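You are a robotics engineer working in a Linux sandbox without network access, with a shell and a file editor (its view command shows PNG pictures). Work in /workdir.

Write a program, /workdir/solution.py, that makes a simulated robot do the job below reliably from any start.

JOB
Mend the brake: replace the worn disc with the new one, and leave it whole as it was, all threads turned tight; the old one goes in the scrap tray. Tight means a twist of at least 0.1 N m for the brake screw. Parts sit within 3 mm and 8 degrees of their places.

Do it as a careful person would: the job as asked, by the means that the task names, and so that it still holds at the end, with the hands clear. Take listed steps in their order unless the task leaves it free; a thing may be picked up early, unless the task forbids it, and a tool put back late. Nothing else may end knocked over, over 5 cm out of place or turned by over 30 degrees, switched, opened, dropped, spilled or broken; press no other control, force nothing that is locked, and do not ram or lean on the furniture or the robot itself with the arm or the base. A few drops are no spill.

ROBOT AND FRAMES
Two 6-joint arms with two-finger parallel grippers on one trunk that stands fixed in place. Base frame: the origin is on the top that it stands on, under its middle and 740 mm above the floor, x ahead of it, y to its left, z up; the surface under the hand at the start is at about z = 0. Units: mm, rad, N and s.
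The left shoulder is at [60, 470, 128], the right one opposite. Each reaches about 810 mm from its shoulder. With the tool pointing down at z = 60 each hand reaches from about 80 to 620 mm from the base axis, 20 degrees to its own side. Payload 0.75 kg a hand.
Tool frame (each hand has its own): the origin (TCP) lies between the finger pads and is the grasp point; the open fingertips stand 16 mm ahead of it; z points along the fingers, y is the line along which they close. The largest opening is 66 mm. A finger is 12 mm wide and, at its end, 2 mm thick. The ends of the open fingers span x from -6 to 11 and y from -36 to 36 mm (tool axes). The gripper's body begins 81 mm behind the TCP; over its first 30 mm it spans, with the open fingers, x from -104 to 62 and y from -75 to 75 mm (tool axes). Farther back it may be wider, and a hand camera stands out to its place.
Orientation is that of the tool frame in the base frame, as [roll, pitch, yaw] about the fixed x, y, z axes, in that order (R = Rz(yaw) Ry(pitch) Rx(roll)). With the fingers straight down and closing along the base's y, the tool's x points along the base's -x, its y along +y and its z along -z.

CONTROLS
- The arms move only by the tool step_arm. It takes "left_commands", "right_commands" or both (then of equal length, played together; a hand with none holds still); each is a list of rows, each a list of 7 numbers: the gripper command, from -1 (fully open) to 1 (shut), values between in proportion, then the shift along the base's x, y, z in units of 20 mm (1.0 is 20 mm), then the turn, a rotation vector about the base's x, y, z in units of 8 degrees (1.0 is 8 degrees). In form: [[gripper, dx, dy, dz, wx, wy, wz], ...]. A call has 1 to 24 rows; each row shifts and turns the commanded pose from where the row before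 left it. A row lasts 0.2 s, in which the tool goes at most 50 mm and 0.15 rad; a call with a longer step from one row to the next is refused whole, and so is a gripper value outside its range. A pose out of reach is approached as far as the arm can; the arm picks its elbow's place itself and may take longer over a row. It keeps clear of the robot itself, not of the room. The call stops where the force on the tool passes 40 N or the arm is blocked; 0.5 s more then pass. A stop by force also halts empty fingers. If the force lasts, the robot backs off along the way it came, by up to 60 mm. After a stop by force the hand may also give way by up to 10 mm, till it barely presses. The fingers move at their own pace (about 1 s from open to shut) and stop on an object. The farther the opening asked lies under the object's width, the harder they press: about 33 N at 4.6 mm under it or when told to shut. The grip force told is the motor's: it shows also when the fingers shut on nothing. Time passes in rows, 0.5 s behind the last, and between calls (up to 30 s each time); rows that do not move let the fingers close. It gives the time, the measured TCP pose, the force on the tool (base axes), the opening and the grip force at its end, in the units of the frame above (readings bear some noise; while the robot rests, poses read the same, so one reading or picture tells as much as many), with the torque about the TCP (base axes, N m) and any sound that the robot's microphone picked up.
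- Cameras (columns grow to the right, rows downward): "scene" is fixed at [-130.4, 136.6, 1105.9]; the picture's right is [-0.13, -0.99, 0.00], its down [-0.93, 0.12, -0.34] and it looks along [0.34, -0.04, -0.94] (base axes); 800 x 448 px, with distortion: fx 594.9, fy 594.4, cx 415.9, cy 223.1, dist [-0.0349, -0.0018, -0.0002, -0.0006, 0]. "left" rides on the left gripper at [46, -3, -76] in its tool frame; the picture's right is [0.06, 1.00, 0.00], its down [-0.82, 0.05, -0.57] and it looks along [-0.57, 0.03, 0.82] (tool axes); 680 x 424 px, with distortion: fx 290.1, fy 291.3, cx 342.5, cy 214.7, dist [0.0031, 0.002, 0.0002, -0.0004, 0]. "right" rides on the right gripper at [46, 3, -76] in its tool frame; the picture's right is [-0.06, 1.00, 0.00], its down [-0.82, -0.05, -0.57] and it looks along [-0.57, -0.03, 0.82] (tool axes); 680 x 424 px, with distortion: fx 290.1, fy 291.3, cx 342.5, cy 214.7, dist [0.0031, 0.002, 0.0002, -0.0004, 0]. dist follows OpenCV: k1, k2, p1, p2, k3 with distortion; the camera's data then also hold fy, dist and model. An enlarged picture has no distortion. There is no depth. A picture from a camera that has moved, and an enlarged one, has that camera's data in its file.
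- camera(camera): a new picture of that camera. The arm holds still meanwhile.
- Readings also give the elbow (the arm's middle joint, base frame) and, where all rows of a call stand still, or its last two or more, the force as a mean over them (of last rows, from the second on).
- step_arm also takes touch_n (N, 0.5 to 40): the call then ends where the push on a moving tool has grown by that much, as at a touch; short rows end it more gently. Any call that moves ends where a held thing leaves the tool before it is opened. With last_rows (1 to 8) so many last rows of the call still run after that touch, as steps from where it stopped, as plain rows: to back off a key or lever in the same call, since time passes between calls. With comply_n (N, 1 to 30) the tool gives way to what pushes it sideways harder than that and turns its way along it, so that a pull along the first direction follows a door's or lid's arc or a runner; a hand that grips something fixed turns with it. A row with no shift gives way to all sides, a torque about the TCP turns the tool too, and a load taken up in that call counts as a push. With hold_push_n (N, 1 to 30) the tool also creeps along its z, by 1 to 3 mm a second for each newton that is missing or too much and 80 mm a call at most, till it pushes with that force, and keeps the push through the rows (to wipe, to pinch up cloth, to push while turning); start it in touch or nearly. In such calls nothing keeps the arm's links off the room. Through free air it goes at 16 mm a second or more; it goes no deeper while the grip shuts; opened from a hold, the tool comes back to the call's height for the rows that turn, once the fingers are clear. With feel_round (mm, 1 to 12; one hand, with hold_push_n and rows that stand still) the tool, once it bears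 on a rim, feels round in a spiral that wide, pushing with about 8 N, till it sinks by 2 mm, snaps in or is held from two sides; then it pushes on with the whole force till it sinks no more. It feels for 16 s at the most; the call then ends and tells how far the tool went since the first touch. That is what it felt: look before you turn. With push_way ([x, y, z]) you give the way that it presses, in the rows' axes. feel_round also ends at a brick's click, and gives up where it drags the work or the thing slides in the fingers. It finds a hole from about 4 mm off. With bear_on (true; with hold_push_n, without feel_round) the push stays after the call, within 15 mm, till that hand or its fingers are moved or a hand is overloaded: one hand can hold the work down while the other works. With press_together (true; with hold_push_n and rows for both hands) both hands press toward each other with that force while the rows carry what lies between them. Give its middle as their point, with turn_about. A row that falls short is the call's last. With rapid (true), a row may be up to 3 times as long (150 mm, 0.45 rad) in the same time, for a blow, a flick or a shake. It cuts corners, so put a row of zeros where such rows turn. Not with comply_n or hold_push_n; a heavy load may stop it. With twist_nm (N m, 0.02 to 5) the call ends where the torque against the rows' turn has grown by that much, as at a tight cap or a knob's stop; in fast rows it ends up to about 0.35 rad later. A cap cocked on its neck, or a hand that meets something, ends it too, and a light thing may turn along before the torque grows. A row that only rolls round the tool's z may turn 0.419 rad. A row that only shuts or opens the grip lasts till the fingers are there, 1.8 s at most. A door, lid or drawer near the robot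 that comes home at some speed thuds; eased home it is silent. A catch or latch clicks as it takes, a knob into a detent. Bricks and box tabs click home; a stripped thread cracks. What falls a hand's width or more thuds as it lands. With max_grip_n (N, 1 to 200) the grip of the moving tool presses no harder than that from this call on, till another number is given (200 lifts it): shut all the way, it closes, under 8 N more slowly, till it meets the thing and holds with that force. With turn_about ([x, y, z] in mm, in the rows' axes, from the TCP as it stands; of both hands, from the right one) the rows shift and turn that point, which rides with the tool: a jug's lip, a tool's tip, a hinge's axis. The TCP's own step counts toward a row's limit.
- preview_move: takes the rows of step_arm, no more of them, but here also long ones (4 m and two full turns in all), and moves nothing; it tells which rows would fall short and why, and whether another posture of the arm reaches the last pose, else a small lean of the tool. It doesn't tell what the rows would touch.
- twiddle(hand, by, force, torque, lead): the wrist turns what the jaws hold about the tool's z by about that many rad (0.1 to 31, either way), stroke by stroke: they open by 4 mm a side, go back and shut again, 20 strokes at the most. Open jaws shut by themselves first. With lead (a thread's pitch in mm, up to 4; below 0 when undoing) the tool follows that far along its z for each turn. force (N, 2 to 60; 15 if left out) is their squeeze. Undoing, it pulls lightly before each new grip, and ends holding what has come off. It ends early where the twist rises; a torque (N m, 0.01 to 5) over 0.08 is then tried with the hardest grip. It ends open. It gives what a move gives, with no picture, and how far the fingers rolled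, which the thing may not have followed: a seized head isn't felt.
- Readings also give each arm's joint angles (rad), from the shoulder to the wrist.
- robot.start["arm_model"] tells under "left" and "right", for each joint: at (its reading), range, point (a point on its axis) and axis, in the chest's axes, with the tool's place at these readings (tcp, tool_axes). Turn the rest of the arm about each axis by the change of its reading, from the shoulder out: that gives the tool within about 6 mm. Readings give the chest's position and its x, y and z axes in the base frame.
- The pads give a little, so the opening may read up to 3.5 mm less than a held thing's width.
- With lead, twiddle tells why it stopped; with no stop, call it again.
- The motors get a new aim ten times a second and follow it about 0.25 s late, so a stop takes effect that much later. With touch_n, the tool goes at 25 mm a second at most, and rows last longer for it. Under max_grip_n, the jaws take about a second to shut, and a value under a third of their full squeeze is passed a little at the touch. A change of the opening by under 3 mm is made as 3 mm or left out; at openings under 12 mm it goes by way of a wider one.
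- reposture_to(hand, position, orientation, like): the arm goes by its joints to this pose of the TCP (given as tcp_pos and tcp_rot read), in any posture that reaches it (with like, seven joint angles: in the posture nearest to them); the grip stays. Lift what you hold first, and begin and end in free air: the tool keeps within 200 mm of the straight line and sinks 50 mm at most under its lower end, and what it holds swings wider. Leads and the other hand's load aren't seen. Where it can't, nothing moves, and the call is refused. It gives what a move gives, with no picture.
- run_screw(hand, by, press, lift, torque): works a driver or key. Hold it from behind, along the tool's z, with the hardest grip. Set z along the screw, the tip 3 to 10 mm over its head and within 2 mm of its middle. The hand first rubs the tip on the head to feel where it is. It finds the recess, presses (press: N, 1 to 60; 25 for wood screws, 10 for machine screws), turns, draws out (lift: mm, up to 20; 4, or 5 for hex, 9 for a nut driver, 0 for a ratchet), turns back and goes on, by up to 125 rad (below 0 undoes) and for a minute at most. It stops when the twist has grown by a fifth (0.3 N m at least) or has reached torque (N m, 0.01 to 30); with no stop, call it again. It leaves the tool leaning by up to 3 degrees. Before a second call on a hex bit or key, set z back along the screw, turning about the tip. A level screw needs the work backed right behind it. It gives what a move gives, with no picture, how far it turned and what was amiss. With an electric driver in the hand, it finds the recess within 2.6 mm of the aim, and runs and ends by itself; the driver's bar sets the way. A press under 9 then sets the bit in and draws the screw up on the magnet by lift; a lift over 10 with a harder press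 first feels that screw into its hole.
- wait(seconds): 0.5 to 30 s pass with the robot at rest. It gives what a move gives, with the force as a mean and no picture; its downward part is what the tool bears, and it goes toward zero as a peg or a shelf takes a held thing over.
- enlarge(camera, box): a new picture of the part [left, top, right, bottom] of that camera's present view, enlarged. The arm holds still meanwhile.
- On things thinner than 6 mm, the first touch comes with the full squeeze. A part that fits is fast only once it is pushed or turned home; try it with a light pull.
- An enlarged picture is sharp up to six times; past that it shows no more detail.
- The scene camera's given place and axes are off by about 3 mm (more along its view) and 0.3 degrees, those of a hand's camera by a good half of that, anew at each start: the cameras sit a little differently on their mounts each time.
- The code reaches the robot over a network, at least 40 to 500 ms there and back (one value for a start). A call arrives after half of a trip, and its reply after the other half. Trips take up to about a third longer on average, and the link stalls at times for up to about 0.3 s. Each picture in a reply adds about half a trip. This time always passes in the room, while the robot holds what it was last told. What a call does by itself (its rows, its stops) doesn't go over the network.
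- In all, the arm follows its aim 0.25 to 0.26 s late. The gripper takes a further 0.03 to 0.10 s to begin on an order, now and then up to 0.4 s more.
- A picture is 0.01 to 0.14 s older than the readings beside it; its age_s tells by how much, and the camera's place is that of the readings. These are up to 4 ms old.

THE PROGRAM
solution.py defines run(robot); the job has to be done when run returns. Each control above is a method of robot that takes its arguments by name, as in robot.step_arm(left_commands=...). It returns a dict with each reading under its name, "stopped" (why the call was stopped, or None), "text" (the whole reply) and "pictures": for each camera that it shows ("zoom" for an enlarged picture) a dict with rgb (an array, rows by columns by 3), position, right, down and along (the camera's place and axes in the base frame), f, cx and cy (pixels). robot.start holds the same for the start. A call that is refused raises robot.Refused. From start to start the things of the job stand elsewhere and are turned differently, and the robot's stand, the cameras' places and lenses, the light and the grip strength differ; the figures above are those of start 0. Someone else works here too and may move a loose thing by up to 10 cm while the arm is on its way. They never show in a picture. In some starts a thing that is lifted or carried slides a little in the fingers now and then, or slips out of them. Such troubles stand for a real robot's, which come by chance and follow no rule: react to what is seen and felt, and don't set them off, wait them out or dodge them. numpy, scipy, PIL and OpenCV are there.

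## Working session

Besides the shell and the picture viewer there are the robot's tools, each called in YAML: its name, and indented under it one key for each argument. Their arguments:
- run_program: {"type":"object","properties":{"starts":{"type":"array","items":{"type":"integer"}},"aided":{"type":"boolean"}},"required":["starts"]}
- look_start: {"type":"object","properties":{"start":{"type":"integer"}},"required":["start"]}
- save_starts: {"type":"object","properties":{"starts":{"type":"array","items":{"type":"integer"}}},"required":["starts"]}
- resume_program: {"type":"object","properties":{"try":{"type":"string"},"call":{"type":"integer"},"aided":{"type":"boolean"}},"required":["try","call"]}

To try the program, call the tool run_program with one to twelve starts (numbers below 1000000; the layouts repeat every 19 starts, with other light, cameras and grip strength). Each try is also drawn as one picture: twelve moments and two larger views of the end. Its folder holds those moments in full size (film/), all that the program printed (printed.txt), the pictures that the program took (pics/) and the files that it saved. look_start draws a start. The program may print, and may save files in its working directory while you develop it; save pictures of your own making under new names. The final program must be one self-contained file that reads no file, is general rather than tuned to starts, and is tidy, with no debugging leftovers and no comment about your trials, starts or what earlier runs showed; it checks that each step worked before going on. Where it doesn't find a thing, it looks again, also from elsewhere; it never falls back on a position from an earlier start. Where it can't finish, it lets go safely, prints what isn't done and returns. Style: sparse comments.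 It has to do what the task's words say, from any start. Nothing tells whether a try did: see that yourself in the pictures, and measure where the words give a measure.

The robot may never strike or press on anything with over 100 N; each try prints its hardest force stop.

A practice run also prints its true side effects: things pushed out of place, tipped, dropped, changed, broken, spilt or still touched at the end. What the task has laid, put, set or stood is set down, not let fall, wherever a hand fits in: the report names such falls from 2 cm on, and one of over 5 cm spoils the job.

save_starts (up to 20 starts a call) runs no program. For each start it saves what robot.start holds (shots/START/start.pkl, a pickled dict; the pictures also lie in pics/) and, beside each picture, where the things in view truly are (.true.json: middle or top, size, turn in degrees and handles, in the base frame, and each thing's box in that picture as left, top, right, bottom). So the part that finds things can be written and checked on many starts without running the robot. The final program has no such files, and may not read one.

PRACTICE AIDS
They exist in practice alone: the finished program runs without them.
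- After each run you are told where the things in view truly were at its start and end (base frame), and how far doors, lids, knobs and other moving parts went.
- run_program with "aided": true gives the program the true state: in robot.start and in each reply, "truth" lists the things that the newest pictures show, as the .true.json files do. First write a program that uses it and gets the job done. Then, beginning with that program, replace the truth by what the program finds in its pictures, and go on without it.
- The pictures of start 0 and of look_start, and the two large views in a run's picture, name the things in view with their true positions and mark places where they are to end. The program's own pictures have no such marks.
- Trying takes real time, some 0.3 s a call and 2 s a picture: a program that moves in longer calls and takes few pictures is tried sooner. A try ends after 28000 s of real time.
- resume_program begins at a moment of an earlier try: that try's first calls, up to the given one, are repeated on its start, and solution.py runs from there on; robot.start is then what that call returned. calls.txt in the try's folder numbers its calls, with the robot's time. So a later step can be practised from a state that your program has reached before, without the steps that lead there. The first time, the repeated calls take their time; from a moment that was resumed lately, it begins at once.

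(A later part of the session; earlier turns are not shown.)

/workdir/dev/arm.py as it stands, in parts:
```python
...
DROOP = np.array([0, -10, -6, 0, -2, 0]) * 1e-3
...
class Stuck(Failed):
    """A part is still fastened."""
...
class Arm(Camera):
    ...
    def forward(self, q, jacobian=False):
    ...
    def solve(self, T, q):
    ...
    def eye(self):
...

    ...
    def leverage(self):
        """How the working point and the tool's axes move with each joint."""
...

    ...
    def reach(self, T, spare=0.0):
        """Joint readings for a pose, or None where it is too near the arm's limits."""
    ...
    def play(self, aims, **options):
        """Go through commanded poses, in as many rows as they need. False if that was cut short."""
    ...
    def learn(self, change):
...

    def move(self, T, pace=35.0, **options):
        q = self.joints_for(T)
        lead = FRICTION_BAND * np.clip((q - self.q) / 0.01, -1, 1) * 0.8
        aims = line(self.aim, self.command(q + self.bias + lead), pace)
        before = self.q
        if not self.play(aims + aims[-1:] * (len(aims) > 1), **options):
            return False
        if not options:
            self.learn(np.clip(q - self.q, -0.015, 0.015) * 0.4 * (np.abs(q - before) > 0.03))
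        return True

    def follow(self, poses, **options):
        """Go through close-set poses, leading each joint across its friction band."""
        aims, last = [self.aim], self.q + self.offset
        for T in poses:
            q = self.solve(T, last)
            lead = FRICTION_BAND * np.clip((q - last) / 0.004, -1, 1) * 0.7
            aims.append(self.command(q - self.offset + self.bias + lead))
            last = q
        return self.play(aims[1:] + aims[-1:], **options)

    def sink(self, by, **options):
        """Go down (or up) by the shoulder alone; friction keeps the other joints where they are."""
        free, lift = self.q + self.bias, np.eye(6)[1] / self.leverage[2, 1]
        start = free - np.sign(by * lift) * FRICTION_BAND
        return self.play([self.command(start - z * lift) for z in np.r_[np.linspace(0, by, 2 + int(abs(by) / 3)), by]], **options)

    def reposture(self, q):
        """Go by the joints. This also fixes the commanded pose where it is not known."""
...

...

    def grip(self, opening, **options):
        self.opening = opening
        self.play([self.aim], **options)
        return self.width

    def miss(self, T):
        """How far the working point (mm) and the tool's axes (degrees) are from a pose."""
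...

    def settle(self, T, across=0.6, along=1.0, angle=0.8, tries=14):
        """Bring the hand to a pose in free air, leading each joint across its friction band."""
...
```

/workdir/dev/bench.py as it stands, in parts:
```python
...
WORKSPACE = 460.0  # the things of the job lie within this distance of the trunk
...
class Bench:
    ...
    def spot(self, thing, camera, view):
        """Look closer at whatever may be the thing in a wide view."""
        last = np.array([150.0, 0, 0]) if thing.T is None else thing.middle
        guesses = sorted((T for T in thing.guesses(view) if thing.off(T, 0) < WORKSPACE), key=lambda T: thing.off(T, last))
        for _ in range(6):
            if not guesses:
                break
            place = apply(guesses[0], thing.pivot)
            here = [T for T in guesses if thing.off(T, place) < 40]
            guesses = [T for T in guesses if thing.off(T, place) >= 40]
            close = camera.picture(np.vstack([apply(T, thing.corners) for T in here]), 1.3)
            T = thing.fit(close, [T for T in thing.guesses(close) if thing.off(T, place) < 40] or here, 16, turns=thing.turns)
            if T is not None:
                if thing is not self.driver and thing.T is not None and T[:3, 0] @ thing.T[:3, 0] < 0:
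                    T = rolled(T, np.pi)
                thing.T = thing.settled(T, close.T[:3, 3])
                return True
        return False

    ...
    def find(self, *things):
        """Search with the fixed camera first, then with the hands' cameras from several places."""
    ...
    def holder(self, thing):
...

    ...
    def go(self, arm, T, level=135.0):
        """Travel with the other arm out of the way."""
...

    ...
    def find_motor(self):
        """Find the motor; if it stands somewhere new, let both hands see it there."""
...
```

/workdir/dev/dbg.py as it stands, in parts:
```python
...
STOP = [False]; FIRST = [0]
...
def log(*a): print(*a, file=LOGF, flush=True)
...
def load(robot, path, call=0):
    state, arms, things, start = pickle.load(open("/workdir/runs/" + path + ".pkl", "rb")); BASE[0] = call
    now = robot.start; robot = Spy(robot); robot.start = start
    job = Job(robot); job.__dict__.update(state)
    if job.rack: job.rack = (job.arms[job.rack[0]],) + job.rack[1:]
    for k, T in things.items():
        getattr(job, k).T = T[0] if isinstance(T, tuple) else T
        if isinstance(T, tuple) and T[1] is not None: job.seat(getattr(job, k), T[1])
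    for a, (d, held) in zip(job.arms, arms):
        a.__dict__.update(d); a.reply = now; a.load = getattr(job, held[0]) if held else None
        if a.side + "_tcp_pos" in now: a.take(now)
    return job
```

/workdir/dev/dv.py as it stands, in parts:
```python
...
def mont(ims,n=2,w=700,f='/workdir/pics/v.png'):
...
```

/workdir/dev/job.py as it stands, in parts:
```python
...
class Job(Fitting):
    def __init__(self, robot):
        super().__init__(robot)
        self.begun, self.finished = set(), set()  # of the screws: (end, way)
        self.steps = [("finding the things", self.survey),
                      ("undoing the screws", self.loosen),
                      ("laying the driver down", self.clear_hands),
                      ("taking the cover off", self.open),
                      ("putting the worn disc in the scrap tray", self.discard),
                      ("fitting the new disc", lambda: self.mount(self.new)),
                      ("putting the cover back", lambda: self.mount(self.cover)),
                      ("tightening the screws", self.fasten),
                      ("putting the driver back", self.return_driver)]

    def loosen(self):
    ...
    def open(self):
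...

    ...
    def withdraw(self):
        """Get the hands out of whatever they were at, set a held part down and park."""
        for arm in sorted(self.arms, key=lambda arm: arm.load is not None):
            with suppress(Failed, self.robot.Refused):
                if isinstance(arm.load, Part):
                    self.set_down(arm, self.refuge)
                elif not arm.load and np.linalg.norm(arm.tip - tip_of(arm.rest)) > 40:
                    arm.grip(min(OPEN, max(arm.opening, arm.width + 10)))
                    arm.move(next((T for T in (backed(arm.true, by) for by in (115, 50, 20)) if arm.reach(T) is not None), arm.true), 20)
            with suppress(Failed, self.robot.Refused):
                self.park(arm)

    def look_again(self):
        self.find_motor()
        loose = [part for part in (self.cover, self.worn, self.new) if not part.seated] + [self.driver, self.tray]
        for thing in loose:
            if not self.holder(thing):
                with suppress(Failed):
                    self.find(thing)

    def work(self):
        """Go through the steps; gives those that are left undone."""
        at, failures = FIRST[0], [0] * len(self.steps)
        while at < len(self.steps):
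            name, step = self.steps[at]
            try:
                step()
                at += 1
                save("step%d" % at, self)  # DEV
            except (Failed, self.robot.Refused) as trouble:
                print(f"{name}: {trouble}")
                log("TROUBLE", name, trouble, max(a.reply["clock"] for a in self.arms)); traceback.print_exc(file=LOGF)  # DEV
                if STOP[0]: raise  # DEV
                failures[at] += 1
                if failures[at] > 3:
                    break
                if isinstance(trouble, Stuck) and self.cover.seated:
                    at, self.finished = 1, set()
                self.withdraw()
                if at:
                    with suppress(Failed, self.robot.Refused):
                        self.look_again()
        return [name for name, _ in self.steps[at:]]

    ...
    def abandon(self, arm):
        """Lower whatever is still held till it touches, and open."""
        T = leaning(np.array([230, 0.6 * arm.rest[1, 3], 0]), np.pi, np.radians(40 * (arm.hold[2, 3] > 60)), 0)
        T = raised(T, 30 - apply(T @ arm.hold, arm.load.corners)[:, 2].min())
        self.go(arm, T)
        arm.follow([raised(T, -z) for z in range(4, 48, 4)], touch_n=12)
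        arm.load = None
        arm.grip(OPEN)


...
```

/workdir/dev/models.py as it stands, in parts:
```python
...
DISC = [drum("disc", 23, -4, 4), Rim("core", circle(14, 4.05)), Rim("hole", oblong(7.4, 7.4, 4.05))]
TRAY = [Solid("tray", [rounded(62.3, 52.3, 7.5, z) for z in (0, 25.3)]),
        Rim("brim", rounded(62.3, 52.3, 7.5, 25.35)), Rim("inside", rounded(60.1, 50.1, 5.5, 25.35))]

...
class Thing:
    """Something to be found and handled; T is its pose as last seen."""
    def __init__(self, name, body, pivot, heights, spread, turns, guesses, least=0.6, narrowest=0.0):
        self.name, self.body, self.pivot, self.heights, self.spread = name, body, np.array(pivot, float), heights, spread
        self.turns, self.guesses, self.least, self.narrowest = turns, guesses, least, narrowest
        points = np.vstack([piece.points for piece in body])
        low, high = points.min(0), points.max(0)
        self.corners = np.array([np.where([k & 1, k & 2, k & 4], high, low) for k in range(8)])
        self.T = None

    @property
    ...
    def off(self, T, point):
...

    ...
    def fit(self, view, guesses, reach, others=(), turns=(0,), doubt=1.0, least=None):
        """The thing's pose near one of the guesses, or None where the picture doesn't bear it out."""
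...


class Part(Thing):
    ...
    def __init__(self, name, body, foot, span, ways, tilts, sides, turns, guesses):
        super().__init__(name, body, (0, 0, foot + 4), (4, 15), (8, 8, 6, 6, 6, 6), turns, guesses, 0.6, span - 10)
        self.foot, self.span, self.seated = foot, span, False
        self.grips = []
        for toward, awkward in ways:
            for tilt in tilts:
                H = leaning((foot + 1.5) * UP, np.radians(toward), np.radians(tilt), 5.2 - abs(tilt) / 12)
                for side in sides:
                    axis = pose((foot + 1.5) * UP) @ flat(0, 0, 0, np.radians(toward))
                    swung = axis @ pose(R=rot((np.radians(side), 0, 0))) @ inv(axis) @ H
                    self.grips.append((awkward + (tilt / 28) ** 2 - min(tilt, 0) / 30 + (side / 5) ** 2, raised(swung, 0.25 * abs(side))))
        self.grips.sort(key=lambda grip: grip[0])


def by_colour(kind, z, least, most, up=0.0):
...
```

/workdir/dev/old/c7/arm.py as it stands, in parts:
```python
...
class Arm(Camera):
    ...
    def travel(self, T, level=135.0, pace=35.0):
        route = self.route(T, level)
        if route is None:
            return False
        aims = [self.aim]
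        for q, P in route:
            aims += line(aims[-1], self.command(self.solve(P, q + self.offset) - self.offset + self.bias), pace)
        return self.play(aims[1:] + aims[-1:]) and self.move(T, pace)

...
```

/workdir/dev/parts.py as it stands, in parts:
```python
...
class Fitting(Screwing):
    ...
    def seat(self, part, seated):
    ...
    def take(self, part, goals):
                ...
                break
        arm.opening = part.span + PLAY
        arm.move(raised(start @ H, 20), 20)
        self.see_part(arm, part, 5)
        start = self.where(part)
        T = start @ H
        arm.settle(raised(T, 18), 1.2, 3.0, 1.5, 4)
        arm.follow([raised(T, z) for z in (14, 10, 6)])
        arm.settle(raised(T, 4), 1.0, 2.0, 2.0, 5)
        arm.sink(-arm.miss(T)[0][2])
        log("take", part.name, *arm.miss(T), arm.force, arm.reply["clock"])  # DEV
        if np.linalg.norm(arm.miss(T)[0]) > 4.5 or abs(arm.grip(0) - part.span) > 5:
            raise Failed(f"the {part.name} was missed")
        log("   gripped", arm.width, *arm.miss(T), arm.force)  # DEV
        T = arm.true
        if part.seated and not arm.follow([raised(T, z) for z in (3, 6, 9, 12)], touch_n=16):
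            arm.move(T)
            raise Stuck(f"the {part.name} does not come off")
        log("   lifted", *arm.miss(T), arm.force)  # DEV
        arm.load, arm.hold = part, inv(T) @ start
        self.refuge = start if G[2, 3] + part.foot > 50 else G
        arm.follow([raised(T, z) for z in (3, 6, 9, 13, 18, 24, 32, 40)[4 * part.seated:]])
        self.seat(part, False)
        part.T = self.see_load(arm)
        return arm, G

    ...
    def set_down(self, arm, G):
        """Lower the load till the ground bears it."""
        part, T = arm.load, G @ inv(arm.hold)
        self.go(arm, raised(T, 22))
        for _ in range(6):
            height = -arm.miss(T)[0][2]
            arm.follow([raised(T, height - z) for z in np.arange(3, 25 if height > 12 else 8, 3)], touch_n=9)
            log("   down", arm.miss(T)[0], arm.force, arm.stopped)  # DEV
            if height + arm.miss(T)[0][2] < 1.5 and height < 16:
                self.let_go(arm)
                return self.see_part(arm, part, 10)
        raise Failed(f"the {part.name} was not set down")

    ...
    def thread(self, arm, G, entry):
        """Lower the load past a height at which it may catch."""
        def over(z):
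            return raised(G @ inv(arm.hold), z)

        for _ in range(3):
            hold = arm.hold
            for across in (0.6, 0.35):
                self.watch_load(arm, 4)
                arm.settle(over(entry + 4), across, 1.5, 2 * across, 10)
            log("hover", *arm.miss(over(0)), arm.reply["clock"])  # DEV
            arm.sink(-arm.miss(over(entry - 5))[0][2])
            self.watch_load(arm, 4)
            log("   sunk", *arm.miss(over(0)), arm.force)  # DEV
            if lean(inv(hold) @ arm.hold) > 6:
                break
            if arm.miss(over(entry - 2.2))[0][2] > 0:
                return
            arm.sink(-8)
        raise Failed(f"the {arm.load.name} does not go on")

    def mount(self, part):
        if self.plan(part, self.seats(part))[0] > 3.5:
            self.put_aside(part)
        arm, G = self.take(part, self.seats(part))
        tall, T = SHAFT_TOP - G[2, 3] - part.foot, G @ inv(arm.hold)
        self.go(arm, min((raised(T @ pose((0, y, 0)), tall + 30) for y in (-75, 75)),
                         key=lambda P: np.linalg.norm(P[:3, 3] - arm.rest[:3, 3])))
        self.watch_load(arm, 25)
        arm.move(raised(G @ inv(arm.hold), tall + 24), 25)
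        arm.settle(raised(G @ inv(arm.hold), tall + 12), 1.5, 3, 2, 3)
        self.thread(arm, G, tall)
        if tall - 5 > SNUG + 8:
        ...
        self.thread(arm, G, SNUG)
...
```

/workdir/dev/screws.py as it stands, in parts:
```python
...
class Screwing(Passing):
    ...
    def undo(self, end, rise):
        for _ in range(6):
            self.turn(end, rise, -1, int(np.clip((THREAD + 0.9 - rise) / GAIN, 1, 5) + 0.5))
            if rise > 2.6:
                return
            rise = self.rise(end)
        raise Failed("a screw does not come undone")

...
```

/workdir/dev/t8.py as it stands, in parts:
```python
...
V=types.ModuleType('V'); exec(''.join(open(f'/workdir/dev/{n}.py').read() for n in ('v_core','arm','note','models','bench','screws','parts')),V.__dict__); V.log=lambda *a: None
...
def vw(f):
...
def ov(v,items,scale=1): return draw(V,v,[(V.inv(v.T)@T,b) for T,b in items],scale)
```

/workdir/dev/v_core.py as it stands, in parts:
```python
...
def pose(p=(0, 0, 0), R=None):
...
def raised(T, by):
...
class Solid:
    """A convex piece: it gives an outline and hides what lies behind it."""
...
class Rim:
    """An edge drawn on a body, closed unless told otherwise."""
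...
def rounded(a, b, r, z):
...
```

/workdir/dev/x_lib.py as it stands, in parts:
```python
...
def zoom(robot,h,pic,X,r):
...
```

```bash
cd /workdir; ls runs/055_start9/pics | grep png | sed -n 1,24p | tr '\n' ' '; cat > dev/t33.py <<'EOF'
exec(open('/workdir/dev/t8.py').read())
import glob
fs = sorted(glob.glob('/workdir/runs/055_start9/pics/*zoom.png'))
tray = V.Thing("tray", V.TRAY, (0, 0, 25), (25, 25), (8, 8, 6, 2, 2, 6), range(0, 180, 7), V.by_colour("red", 18, 4000, 30000), 0.5)
V.log = print
ims = []
for f in ['/workdir/runs/051_start9/pics/021_zoom.png','/workdir/runs/051_start18/pics/021_zoom.png', '/workdir/runs/051_start15/pics/021_zoom.png'] + fs[:12]:
    try: v = vw(f)
    except Exception as e: print(e); continue
    g = list(tray.guesses(v))
    if not g: continue
    print(f)
    T = tray.fit(v, g, 16, turns=tray.turns)
    if T is not None: ims.append(ov(v, [(T, V.TRAY)]))
mont(ims[:4], 2, 750)
EOF
python dev/t33.py
```

```text
366_zoom.png 368_zoom.png 383_scene.png 384_zoom.png 385_scene.png 386_zoom.png 387_scene.png 388_zoom.png 389_scene.png 390_zoom.png 391_scene.png 392_zoom.png 393_scene.png 394_zoom.png 397_zoom.png 401_zoom.png 403_zoom.png 411_zoom.png 414_zoom.png 419_zoom.png 427_zoom.png 439_zoom.png 441_zoom.png 443_zoom.png /workdir/runs/051_start18/pics/021_zoom.png
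  fit tray 0.93 513 [ 104.6  -198.96   58.42] [-15.35  32.22  33.42] [  0.75   0.12 173.62]
/workdir/runs/055_start9/pics/384_zoom.png
  fit tray 0.40 63 [ 132.44 -242.23   26.17] [ -7.09 -20.98   1.17] [  0.24  -0.69 136.34]
/workdir/runs/055_start9/pics/394_zoom.png
  fit tray 0.58 359 [ 101.82 -211.31   42.26] [-16.12  38.45  17.26] [  0.43  -0.64 141.58]
```

View /workdir/pics/v.png

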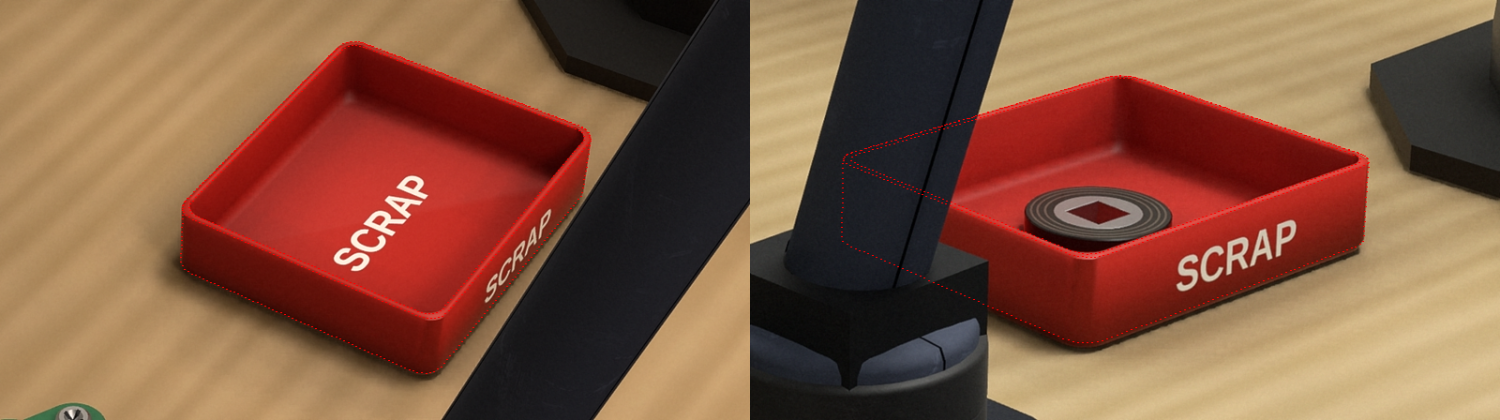

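```bash
cd /workdir; python - <<'EOF'
def sub(path, old, new, count=1):
    s = open(path).read()
    assert old in s, (path, old)
    open(path, 'w').write(s.replace(old, new, count))
sub('dev/models.py', '''TRAY = [Solid("tray", [rounded(62.3, 52.3, 7.5, z) for z in (0, 25.3)]),
        Rim("brim", rounded(62.3, 52.3, 7.5, 25.35)), Rim("inside", rounded(60.1, 50.1, 5.5, 25.35))]''',
'''TRAY = [Solid("tray", [rounded(65, 54.6, 7.8, z) for z in (0, 26.4)]),
        Rim("brim", rounded(65, 54.6, 7.8, 26.45)), Rim("inside", rounded(62.7, 52.3, 5.7, 26.45))]''')
sub('dev/arm.py', '''    def sink(self, by, **options):''', '''    def above(self, T, by):
        """The pose from which sinking leads to T."""
        return self.forward(self.solve(T, self.q + self.offset) + by * np.eye(6)[1] / self.leverage[2, 1])

    def sink(self, by):''')
sub('dev/arm.py', "for z in np.r_[np.linspace(0, by, 2 + int(abs(by) / 3)), by]], **options)", "for z in np.r_[np.linspace(0, by, 2 + int(abs(by) / 3)), by]])")
sub('dev/arm.py', "def follow(self, poses, **options):", "def follow(self, poses):")
sub('dev/arm.py', "return self.play(aims[1:] + aims[-1:], **options)", "return self.play(aims[1:] + aims[-1:])")
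sub('dev/arm.py', '''    def move(self, T, pace=35.0, **options):''', '''    def move(self, T, pace=35.0):''')
sub('dev/arm.py', '''        if not self.play(aims + aims[-1:] * (len(aims) > 1), **options):
            return False
        if not options:
            self.learn(np.clip(q - self.q, -0.015, 0.015) * 0.4 * (np.abs(q - before) > 0.03))
        return True
''', '''        if self.play(aims + aims[-1:] * (len(aims) > 1)):
            self.learn(np.clip(q - self.q, -0.015, 0.015) * 0.4 * (np.abs(q - before) > 0.03))
''')
sub('dev/arm.py', '''    def grip(self, opening, **options):
        self.opening = opening
        self.play([self.aim], **options)''', '''    def grip(self, opening):
        self.opening = opening
        self.play([self.aim])''')
P = 'dev/parts.py'
sub(P, "arm.settle(raised(T, 4), 1.0, 2.0, 2.0, 5)", "arm.settle(arm.above(T, 4), 1.0, 2.0, 2.0, 5)")
sub(P, '''        if part.seated and not arm.follow([raised(T, z) for z in (3, 6, 9, 12)], touch_n=16):
            arm.move(T)
            raise Stuck(f"the {part.name} does not come off")
        log("   lifted", *arm.miss(T), arm.force)  # DEV
''', '''        arm.follow([raised(T, z) for z in (3, 6, 9, 12)])
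        log("   lifted", *arm.miss(T), arm.force)  # DEV
        if part.seated and arm.miss(T)[0][2] > -8 and arm.force[2] < -10:
            arm.move(T)
            raise Stuck(f"the {part.name} does not come off")
''')
sub(P, "for z in (3, 6, 9, 13, 18, 24, 32, 40)[4 * part.seated:]])", "for z in (15, 19, 24, 32, 40)])")
sub(P, '''        for _ in range(6):
            height = -arm.miss(T)[0][2]
            arm.follow([raised(T, height - z) for z in np.arange(3, 25 if height > 12 else 8, 3)], touch_n=9)
            log("   down", arm.miss(T)[0], arm.force, arm.stopped)  # DEV
            if height + arm.miss(T)[0][2] < 1.5 and height < 16:
''', '''        arm.follow([raised(T, z) for z in (17, 13)])
        for _ in range(9):
            height, force = -arm.miss(T)[0][2], arm.force[2]
            arm.follow([raised(T, height - z) for z in (2.5, 5)])
            log("   down", arm.miss(T)[0], arm.force)  # DEV
            if height + arm.miss(T)[0][2] < 1.5 and arm.force[2] > 5 or arm.force[2] > 14:
''')
sub(P, "height, force = -arm.miss(T)[0][2], arm.force[2]", "height = -arm.miss(T)[0][2]")
sub(P, "arm.settle(over(entry + 4), across, 1.5, 2 * across, 10)", "arm.settle(arm.above(over(entry), 4), across, 1.5, 2 * across, 10)")
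sub(P, '''        self.go(arm, min((raised(T @ pose((0, y, 0)), tall + 30) for y in (-75, 75)),
                         key=lambda P: np.linalg.norm(P[:3, 3] - arm.rest[:3, 3])))
''', '''        beside = [pose((x, 0, tall + 30)) @ T @ pose((0, y, 0)) for y in (-75, 75, -50, 50, 0) for x in (0, 20, 40)]
        self.go(arm, next((P for P in beside if arm.reach(P, 0.03) is not None and np.hypot(*P[:2, 3]) > 130), beside[-1]))
''')
J = 'dev/job.py'
sub(J, '''        self.steps = [("finding the things", self.survey),
                      ("undoing the screws", self.loosen),
                      ("laying the driver down", self.clear_hands),
                      ("taking the cover off", self.open),
                      ("putting the worn disc in the scrap tray", self.discard),
                      ("fitting the new disc", lambda: self.mount(self.new)),
                      ("putting the cover back", lambda: self.mount(self.cover)),
                      ("tightening the screws", self.fasten),
                      ("putting the driver back", self.return_driver)]
''', '''        self.steps = [("finding the things", self.survey, []),
                      ("undoing the screws", self.loosen, [self.driver]),
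                      ("laying the driver down", self.clear_hands, [self.driver, self.new]),
                      ("taking the cover off", self.open, [self.cover]),
                      ("putting the worn disc in the scrap tray", self.discard, [self.worn, self.tray]),
                      ("fitting the new disc", lambda: self.mount(self.new), [self.new]),
                      ("putting the cover back", lambda: self.mount(self.cover), [self.cover]),
                      ("tightening the screws", self.fasten, [self.driver]),
                      ("putting the driver back", self.return_driver, [self.driver])]
''')
sub(J, '''    def look_again(self):
        self.find_motor()
        loose = [part for part in (self.cover, self.worn, self.new) if not part.seated] + [self.driver, self.tray]
        for thing in loose:
            if not self.holder(thing):
                with suppress(Failed):
                    self.find(thing)
''', '''    def look_again(self, things):
        with suppress(Failed, self.robot.Refused):
            self.find_motor()
            self.find(*(thing for thing in things if not thing.seated and not self.holder(thing)))
''')
sub(J, "name, step = self.steps[at]", "name, step, things = self.steps[at]")
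sub(J, '''                if at:
                    with suppress(Failed, self.robot.Refused):
                        self.look_again()
        return [name for name, _ in self.steps[at:]]''', '''                if things:
                    self.look_again(things)
        return [name for name, _, _ in self.steps[at:]]''')
sub(J, '''        arm.follow([raised(T, -z) for z in range(4, 48, 4)], touch_n=12)
''', '''        for z in range(5, 50, 5):
            if arm.force[2] < 10:
                arm.follow([raised(T, -z)])
''')
sub('dev/models.py', "        self.T = None\n", "        self.T, self.seated = None, False\n")
sub('dev/models.py', "self.foot, self.span, self.seated = foot, span, False", "self.foot, self.span = foot, span")
B = 'dev/bench.py'
sub(B, '''        guesses = sorted((T for T in thing.guesses(view) if thing.off(T, 0) < WORKSPACE), key=lambda T: thing.off(T, last))
''', '''        taken = self.new.middle if thing is self.worn else 0
        guesses = sorted((T for T in thing.guesses(view) if thing.off(T, 0) < WORKSPACE and thing.off(T, taken) > 35),
                         key=lambda T: thing.off(T, last))
''')
sub('dev/dbg.py', 'if isinstance(T, tuple) and T[1] is not None: job.seat', 'if isinstance(T, tuple) and isinstance(getattr(job, k), Part): job.seat')
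EOF
python dev/t33.py; cat > dev/x26.py <<'EOF'


def run(robot):
    job = load(robot, "053_start9/scrapped2", 316)
    job.seat(job.worn, False); job.seat(job.cover, False)
    for arm in job.arms:
        arm.reposture(arm.q + DROOP); arm.bias = DROOP.copy()
    FIRST[0] = 5; STOP[0] = True
    print(job.work())
EOF
./mk.sh "" bench.py screws.py parts.py job.py x26.py
```

```text
/workdir/runs/051_start18/pics/021_zoom.png
  fit tray 0.94 522 [ 118.05 -229.28   29.81] [-1.9   1.91  4.81] [-0.11  0.48 -6.39]
/workdir/runs/055_start9/pics/384_zoom.png
  fit tray 0.41 64 [ 129.37 -243.19   22.  ] [-10.16 -21.94  -3.  ] [-1.83  0.53 42.84]
/workdir/runs/055_start9/pics/394_zoom.png
  fit tray 0.60 381 [ 115.92 -224.82   33.17] [-2.02 24.94  8.17] [ -0.29   0.46 140.26]
```

resume_program:
  try: "053_start9"
  call: 316
  aided: true

```text
start 9: the program crashed; ended at 705 s after 129 calls; force stops 0; side effects: br plate is still touched; br magnet is still touched; picture: runs/056_start9/film.png
truly, at the start (base frame, mm): joint motor middle [171.0, -14.0, 52.0], turned -129.0 degrees; new disc middle [82.0, 196.0, 13.0], turned 149.0 degrees; pressure plate middle [171.0, -14.0, 88.0], turned -129.0 degrees; green magnet housing middle [171.0, -14.0, 102.0], turned -129.0 degrees; brake screw middle [192.0, 13.0, 96.0], turned -129.0 degrees; brake screw middle [149.0, -40.0, 96.0], turned -129.0 degrees; worn disc middle [171.0, -14.0, 80.0], turned -129.0 degrees; scrap tray top [132.0, -247.0, 4.0], turned -94.0 degrees; brake leaflet middle [446.0, -2.0, 133.0], turned -82.0 degrees; scrap tray middle [132.0, -247.0, 15.0], turned -94.0 degrees; cross screwdriver middle [224.0, 246.0, 24.0], turned -85.0 degrees; repair board middle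 [145.0, 239.0, 9.0], turned -85.0 degrees
truly, at the end (base frame, mm): joint motor middle [171.0, -14.0, 52.0], turned -129.0 degrees; new disc middle [171.0, -14.0, 80.0], turned -129.0 degrees; pressure plate middle [171.0, -14.0, 100.0], turned -134.0 degrees; green magnet housing middle [171.0, -14.0, 114.0], turned -129.0 degrees; brake screw middle [192.0, 12.0, 107.0], turned 128.0 degrees; brake screw middle [149.0, -41.0, 108.0], turned 147.0 degrees; worn disc middle [130.0, -241.0, 8.0], turned -94.0 degrees; scrap tray top [129.0, -242.0, 4.0], turned -93.0 degrees; scrap tray middle [129.0, -242.0, 15.0], turned -93.0 degrees; brake leaflet middle [446.0, -2.0, 133.0], turned -82.0 degrees; repair board middle [145.0, 239.0, 9.0], turned -85.0 degrees; cross screwdriver middle [225.0, 244.0, 24.0], turned -85.0 degrees
saved step6 at 368 t 624.9
   settle unsettled [-0.67  0.28  0.69] [ 0.56  0.1  -0.19] bias [ 15.86 -26.06 -16.94  13.75 -19.37  -1.28]
   settle unsettled [-0.61 -0.8  -0.68] [ 0.33 -0.57  0.04] bias [ 14.9  -26.48 -15.67  13.11  -4.82   2.58]
putting the cover back: the cover does not go on
Traceback (most recent call last):
  File "solution.py", line 1731, in run
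    print(job.work())
          ~~~~~~~~^^
  File "solution.py", line 1677, in work
    step()
    ~~~~^^
  File "solution.py", line 1612, in <lambda>
    ("putting the cover back", lambda: self.mount(self.cover), [self.cover]),
                                       ~~~~~~~~~~^^^^^^^^^^^^
  File "solution.py", line 1582, in mount
    self.thread(arm, G, SNUG)
    ~~~~~~~~~~~^^^^^^^^^^^^^^
  File "solution.py", line 1567, in thread
    raise Failed(f"the {arm.load.name} does not go on")
<run_path>.Failed: the cover does not go on
```

```bash
cd /workdir; ls; ls dev; wc -l dev/*.py; cat mk.sh; ls runs | tail
```

```text
dev
mk.sh
pics
runs
shots
solution.py
start0
X9.npy
arm.py
bench.py
dbg.py
dv.py
job.py
job0.py
lay.py
layouts.pkl
models.py
mont.py
note.py
old
parts.py
screw.py
screws.py
t1.py
t10.py
t11.py
t12.py
t13.py
t14.py
t15.py
t16.py
t17.py
t18.py
t19.py
t2.py
t20.py
t21.py
t22.py
t23.py
t24.py
t25.py
t26.py
t27.py
t28.py
t29.py
t3.py
t30.py
t31.py
t32.py
t33.py
t4.py
t5.py
t6.py
t7.py
t8.py
t9.py
v_core.py
x1.py
x10.py
x11.py
x12.py
x13.py
x14.py
x15.py
x16.py
x16a.py
x17.py
x17a.py
x18.py
x19.py
x2.py
x20.py
x21.py
x22.py
x23.py
x24.py
x25.py
x26.py
x3.py
x4.py
x5.py
x6.py
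x7.py
x8.py
x9.py
x_lib.py
   323 dev/arm.py
   129 dev/bench.py
    45 dev/dbg.py
    81 dev/dv.py
   126 dev/job.py
    97 dev/job0.py
    10 dev/lay.py
   117 dev/models.py
    13 dev/mont.py
    17 dev/note.py
   242 dev/parts.py
    65 dev/screw.py
   306 dev/screws.py
     9 dev/t1.py
    13 dev/t10.py
    38 dev/t11.py
     9 dev/t12.py
    15 dev/t13.py
    22 dev/t14.py
    13 dev/t15.py
    12 dev/t16.py
    27 dev/t17.py
    20 dev/t18.py
     9 dev/t19.py
    33 dev/t2.py
    34 dev/t20.py
    11 dev/t21.py
    25 dev/t22.py
    15 dev/t23.py
    14 dev/t24.py
    20 dev/t25.py
     8 dev/t26.py
    40 dev/t27.py
    11 dev/t28.py
    20 dev/t29.py
    10 dev/t3.py
    24 dev/t30.py
    11 dev/t31.py
    17 dev/t32.py
    15 dev/t33.py
    14 dev/t4.py
    30 dev/t5.py
    36 dev/t6.py
    17 dev/t7.py
    13 dev/t8.py
     8 dev/t9.py
   416 dev/v_core.py
    30 dev/x1.py
    13 dev/x10.py
    33 dev/x11.py
    21 dev/x12.py
    29 dev/x13.py
    21 dev/x14.py
    17 dev/x15.py
    67 dev/x16.py
    34 dev/x16a.py
    37 dev/x17.py
    22 dev/x17a.py
    27 dev/x18.py
    66 dev/x19.py
    36 dev/x2.py
    16 dev/x20.py
    25 dev/x21.py
    42 dev/x22.py
    17 dev/x23.py
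    32 dev/x24.py
    20 dev/x25.py
     9 dev/x26.py
    33 dev/x3.py
    26 dev/x4.py
    25 dev/x5.py
    51 dev/x6.py
    28 dev/x7.py
    28 dev/x8.py
    21 dev/x9.py
    46 dev/x_lib.py
  3472 total
#!/bin/sh
# usage: mk.sh "prelude" files...
pre="$1"; shift
cd /workdir/dev; (cat v_core.py arm.py note.py models.py dbg.py; echo "$pre"; cat "$@") > ../solution.py; cd /tmp; python -c "import sys; sys.path.insert(0,'/workdir'); sys.dont_write_bytecode=True; import solution"
049_start9
050_start18
051_start15
051_start18
051_start9
052_start9
053_start9
054_start9
055_start9
056_start9
```

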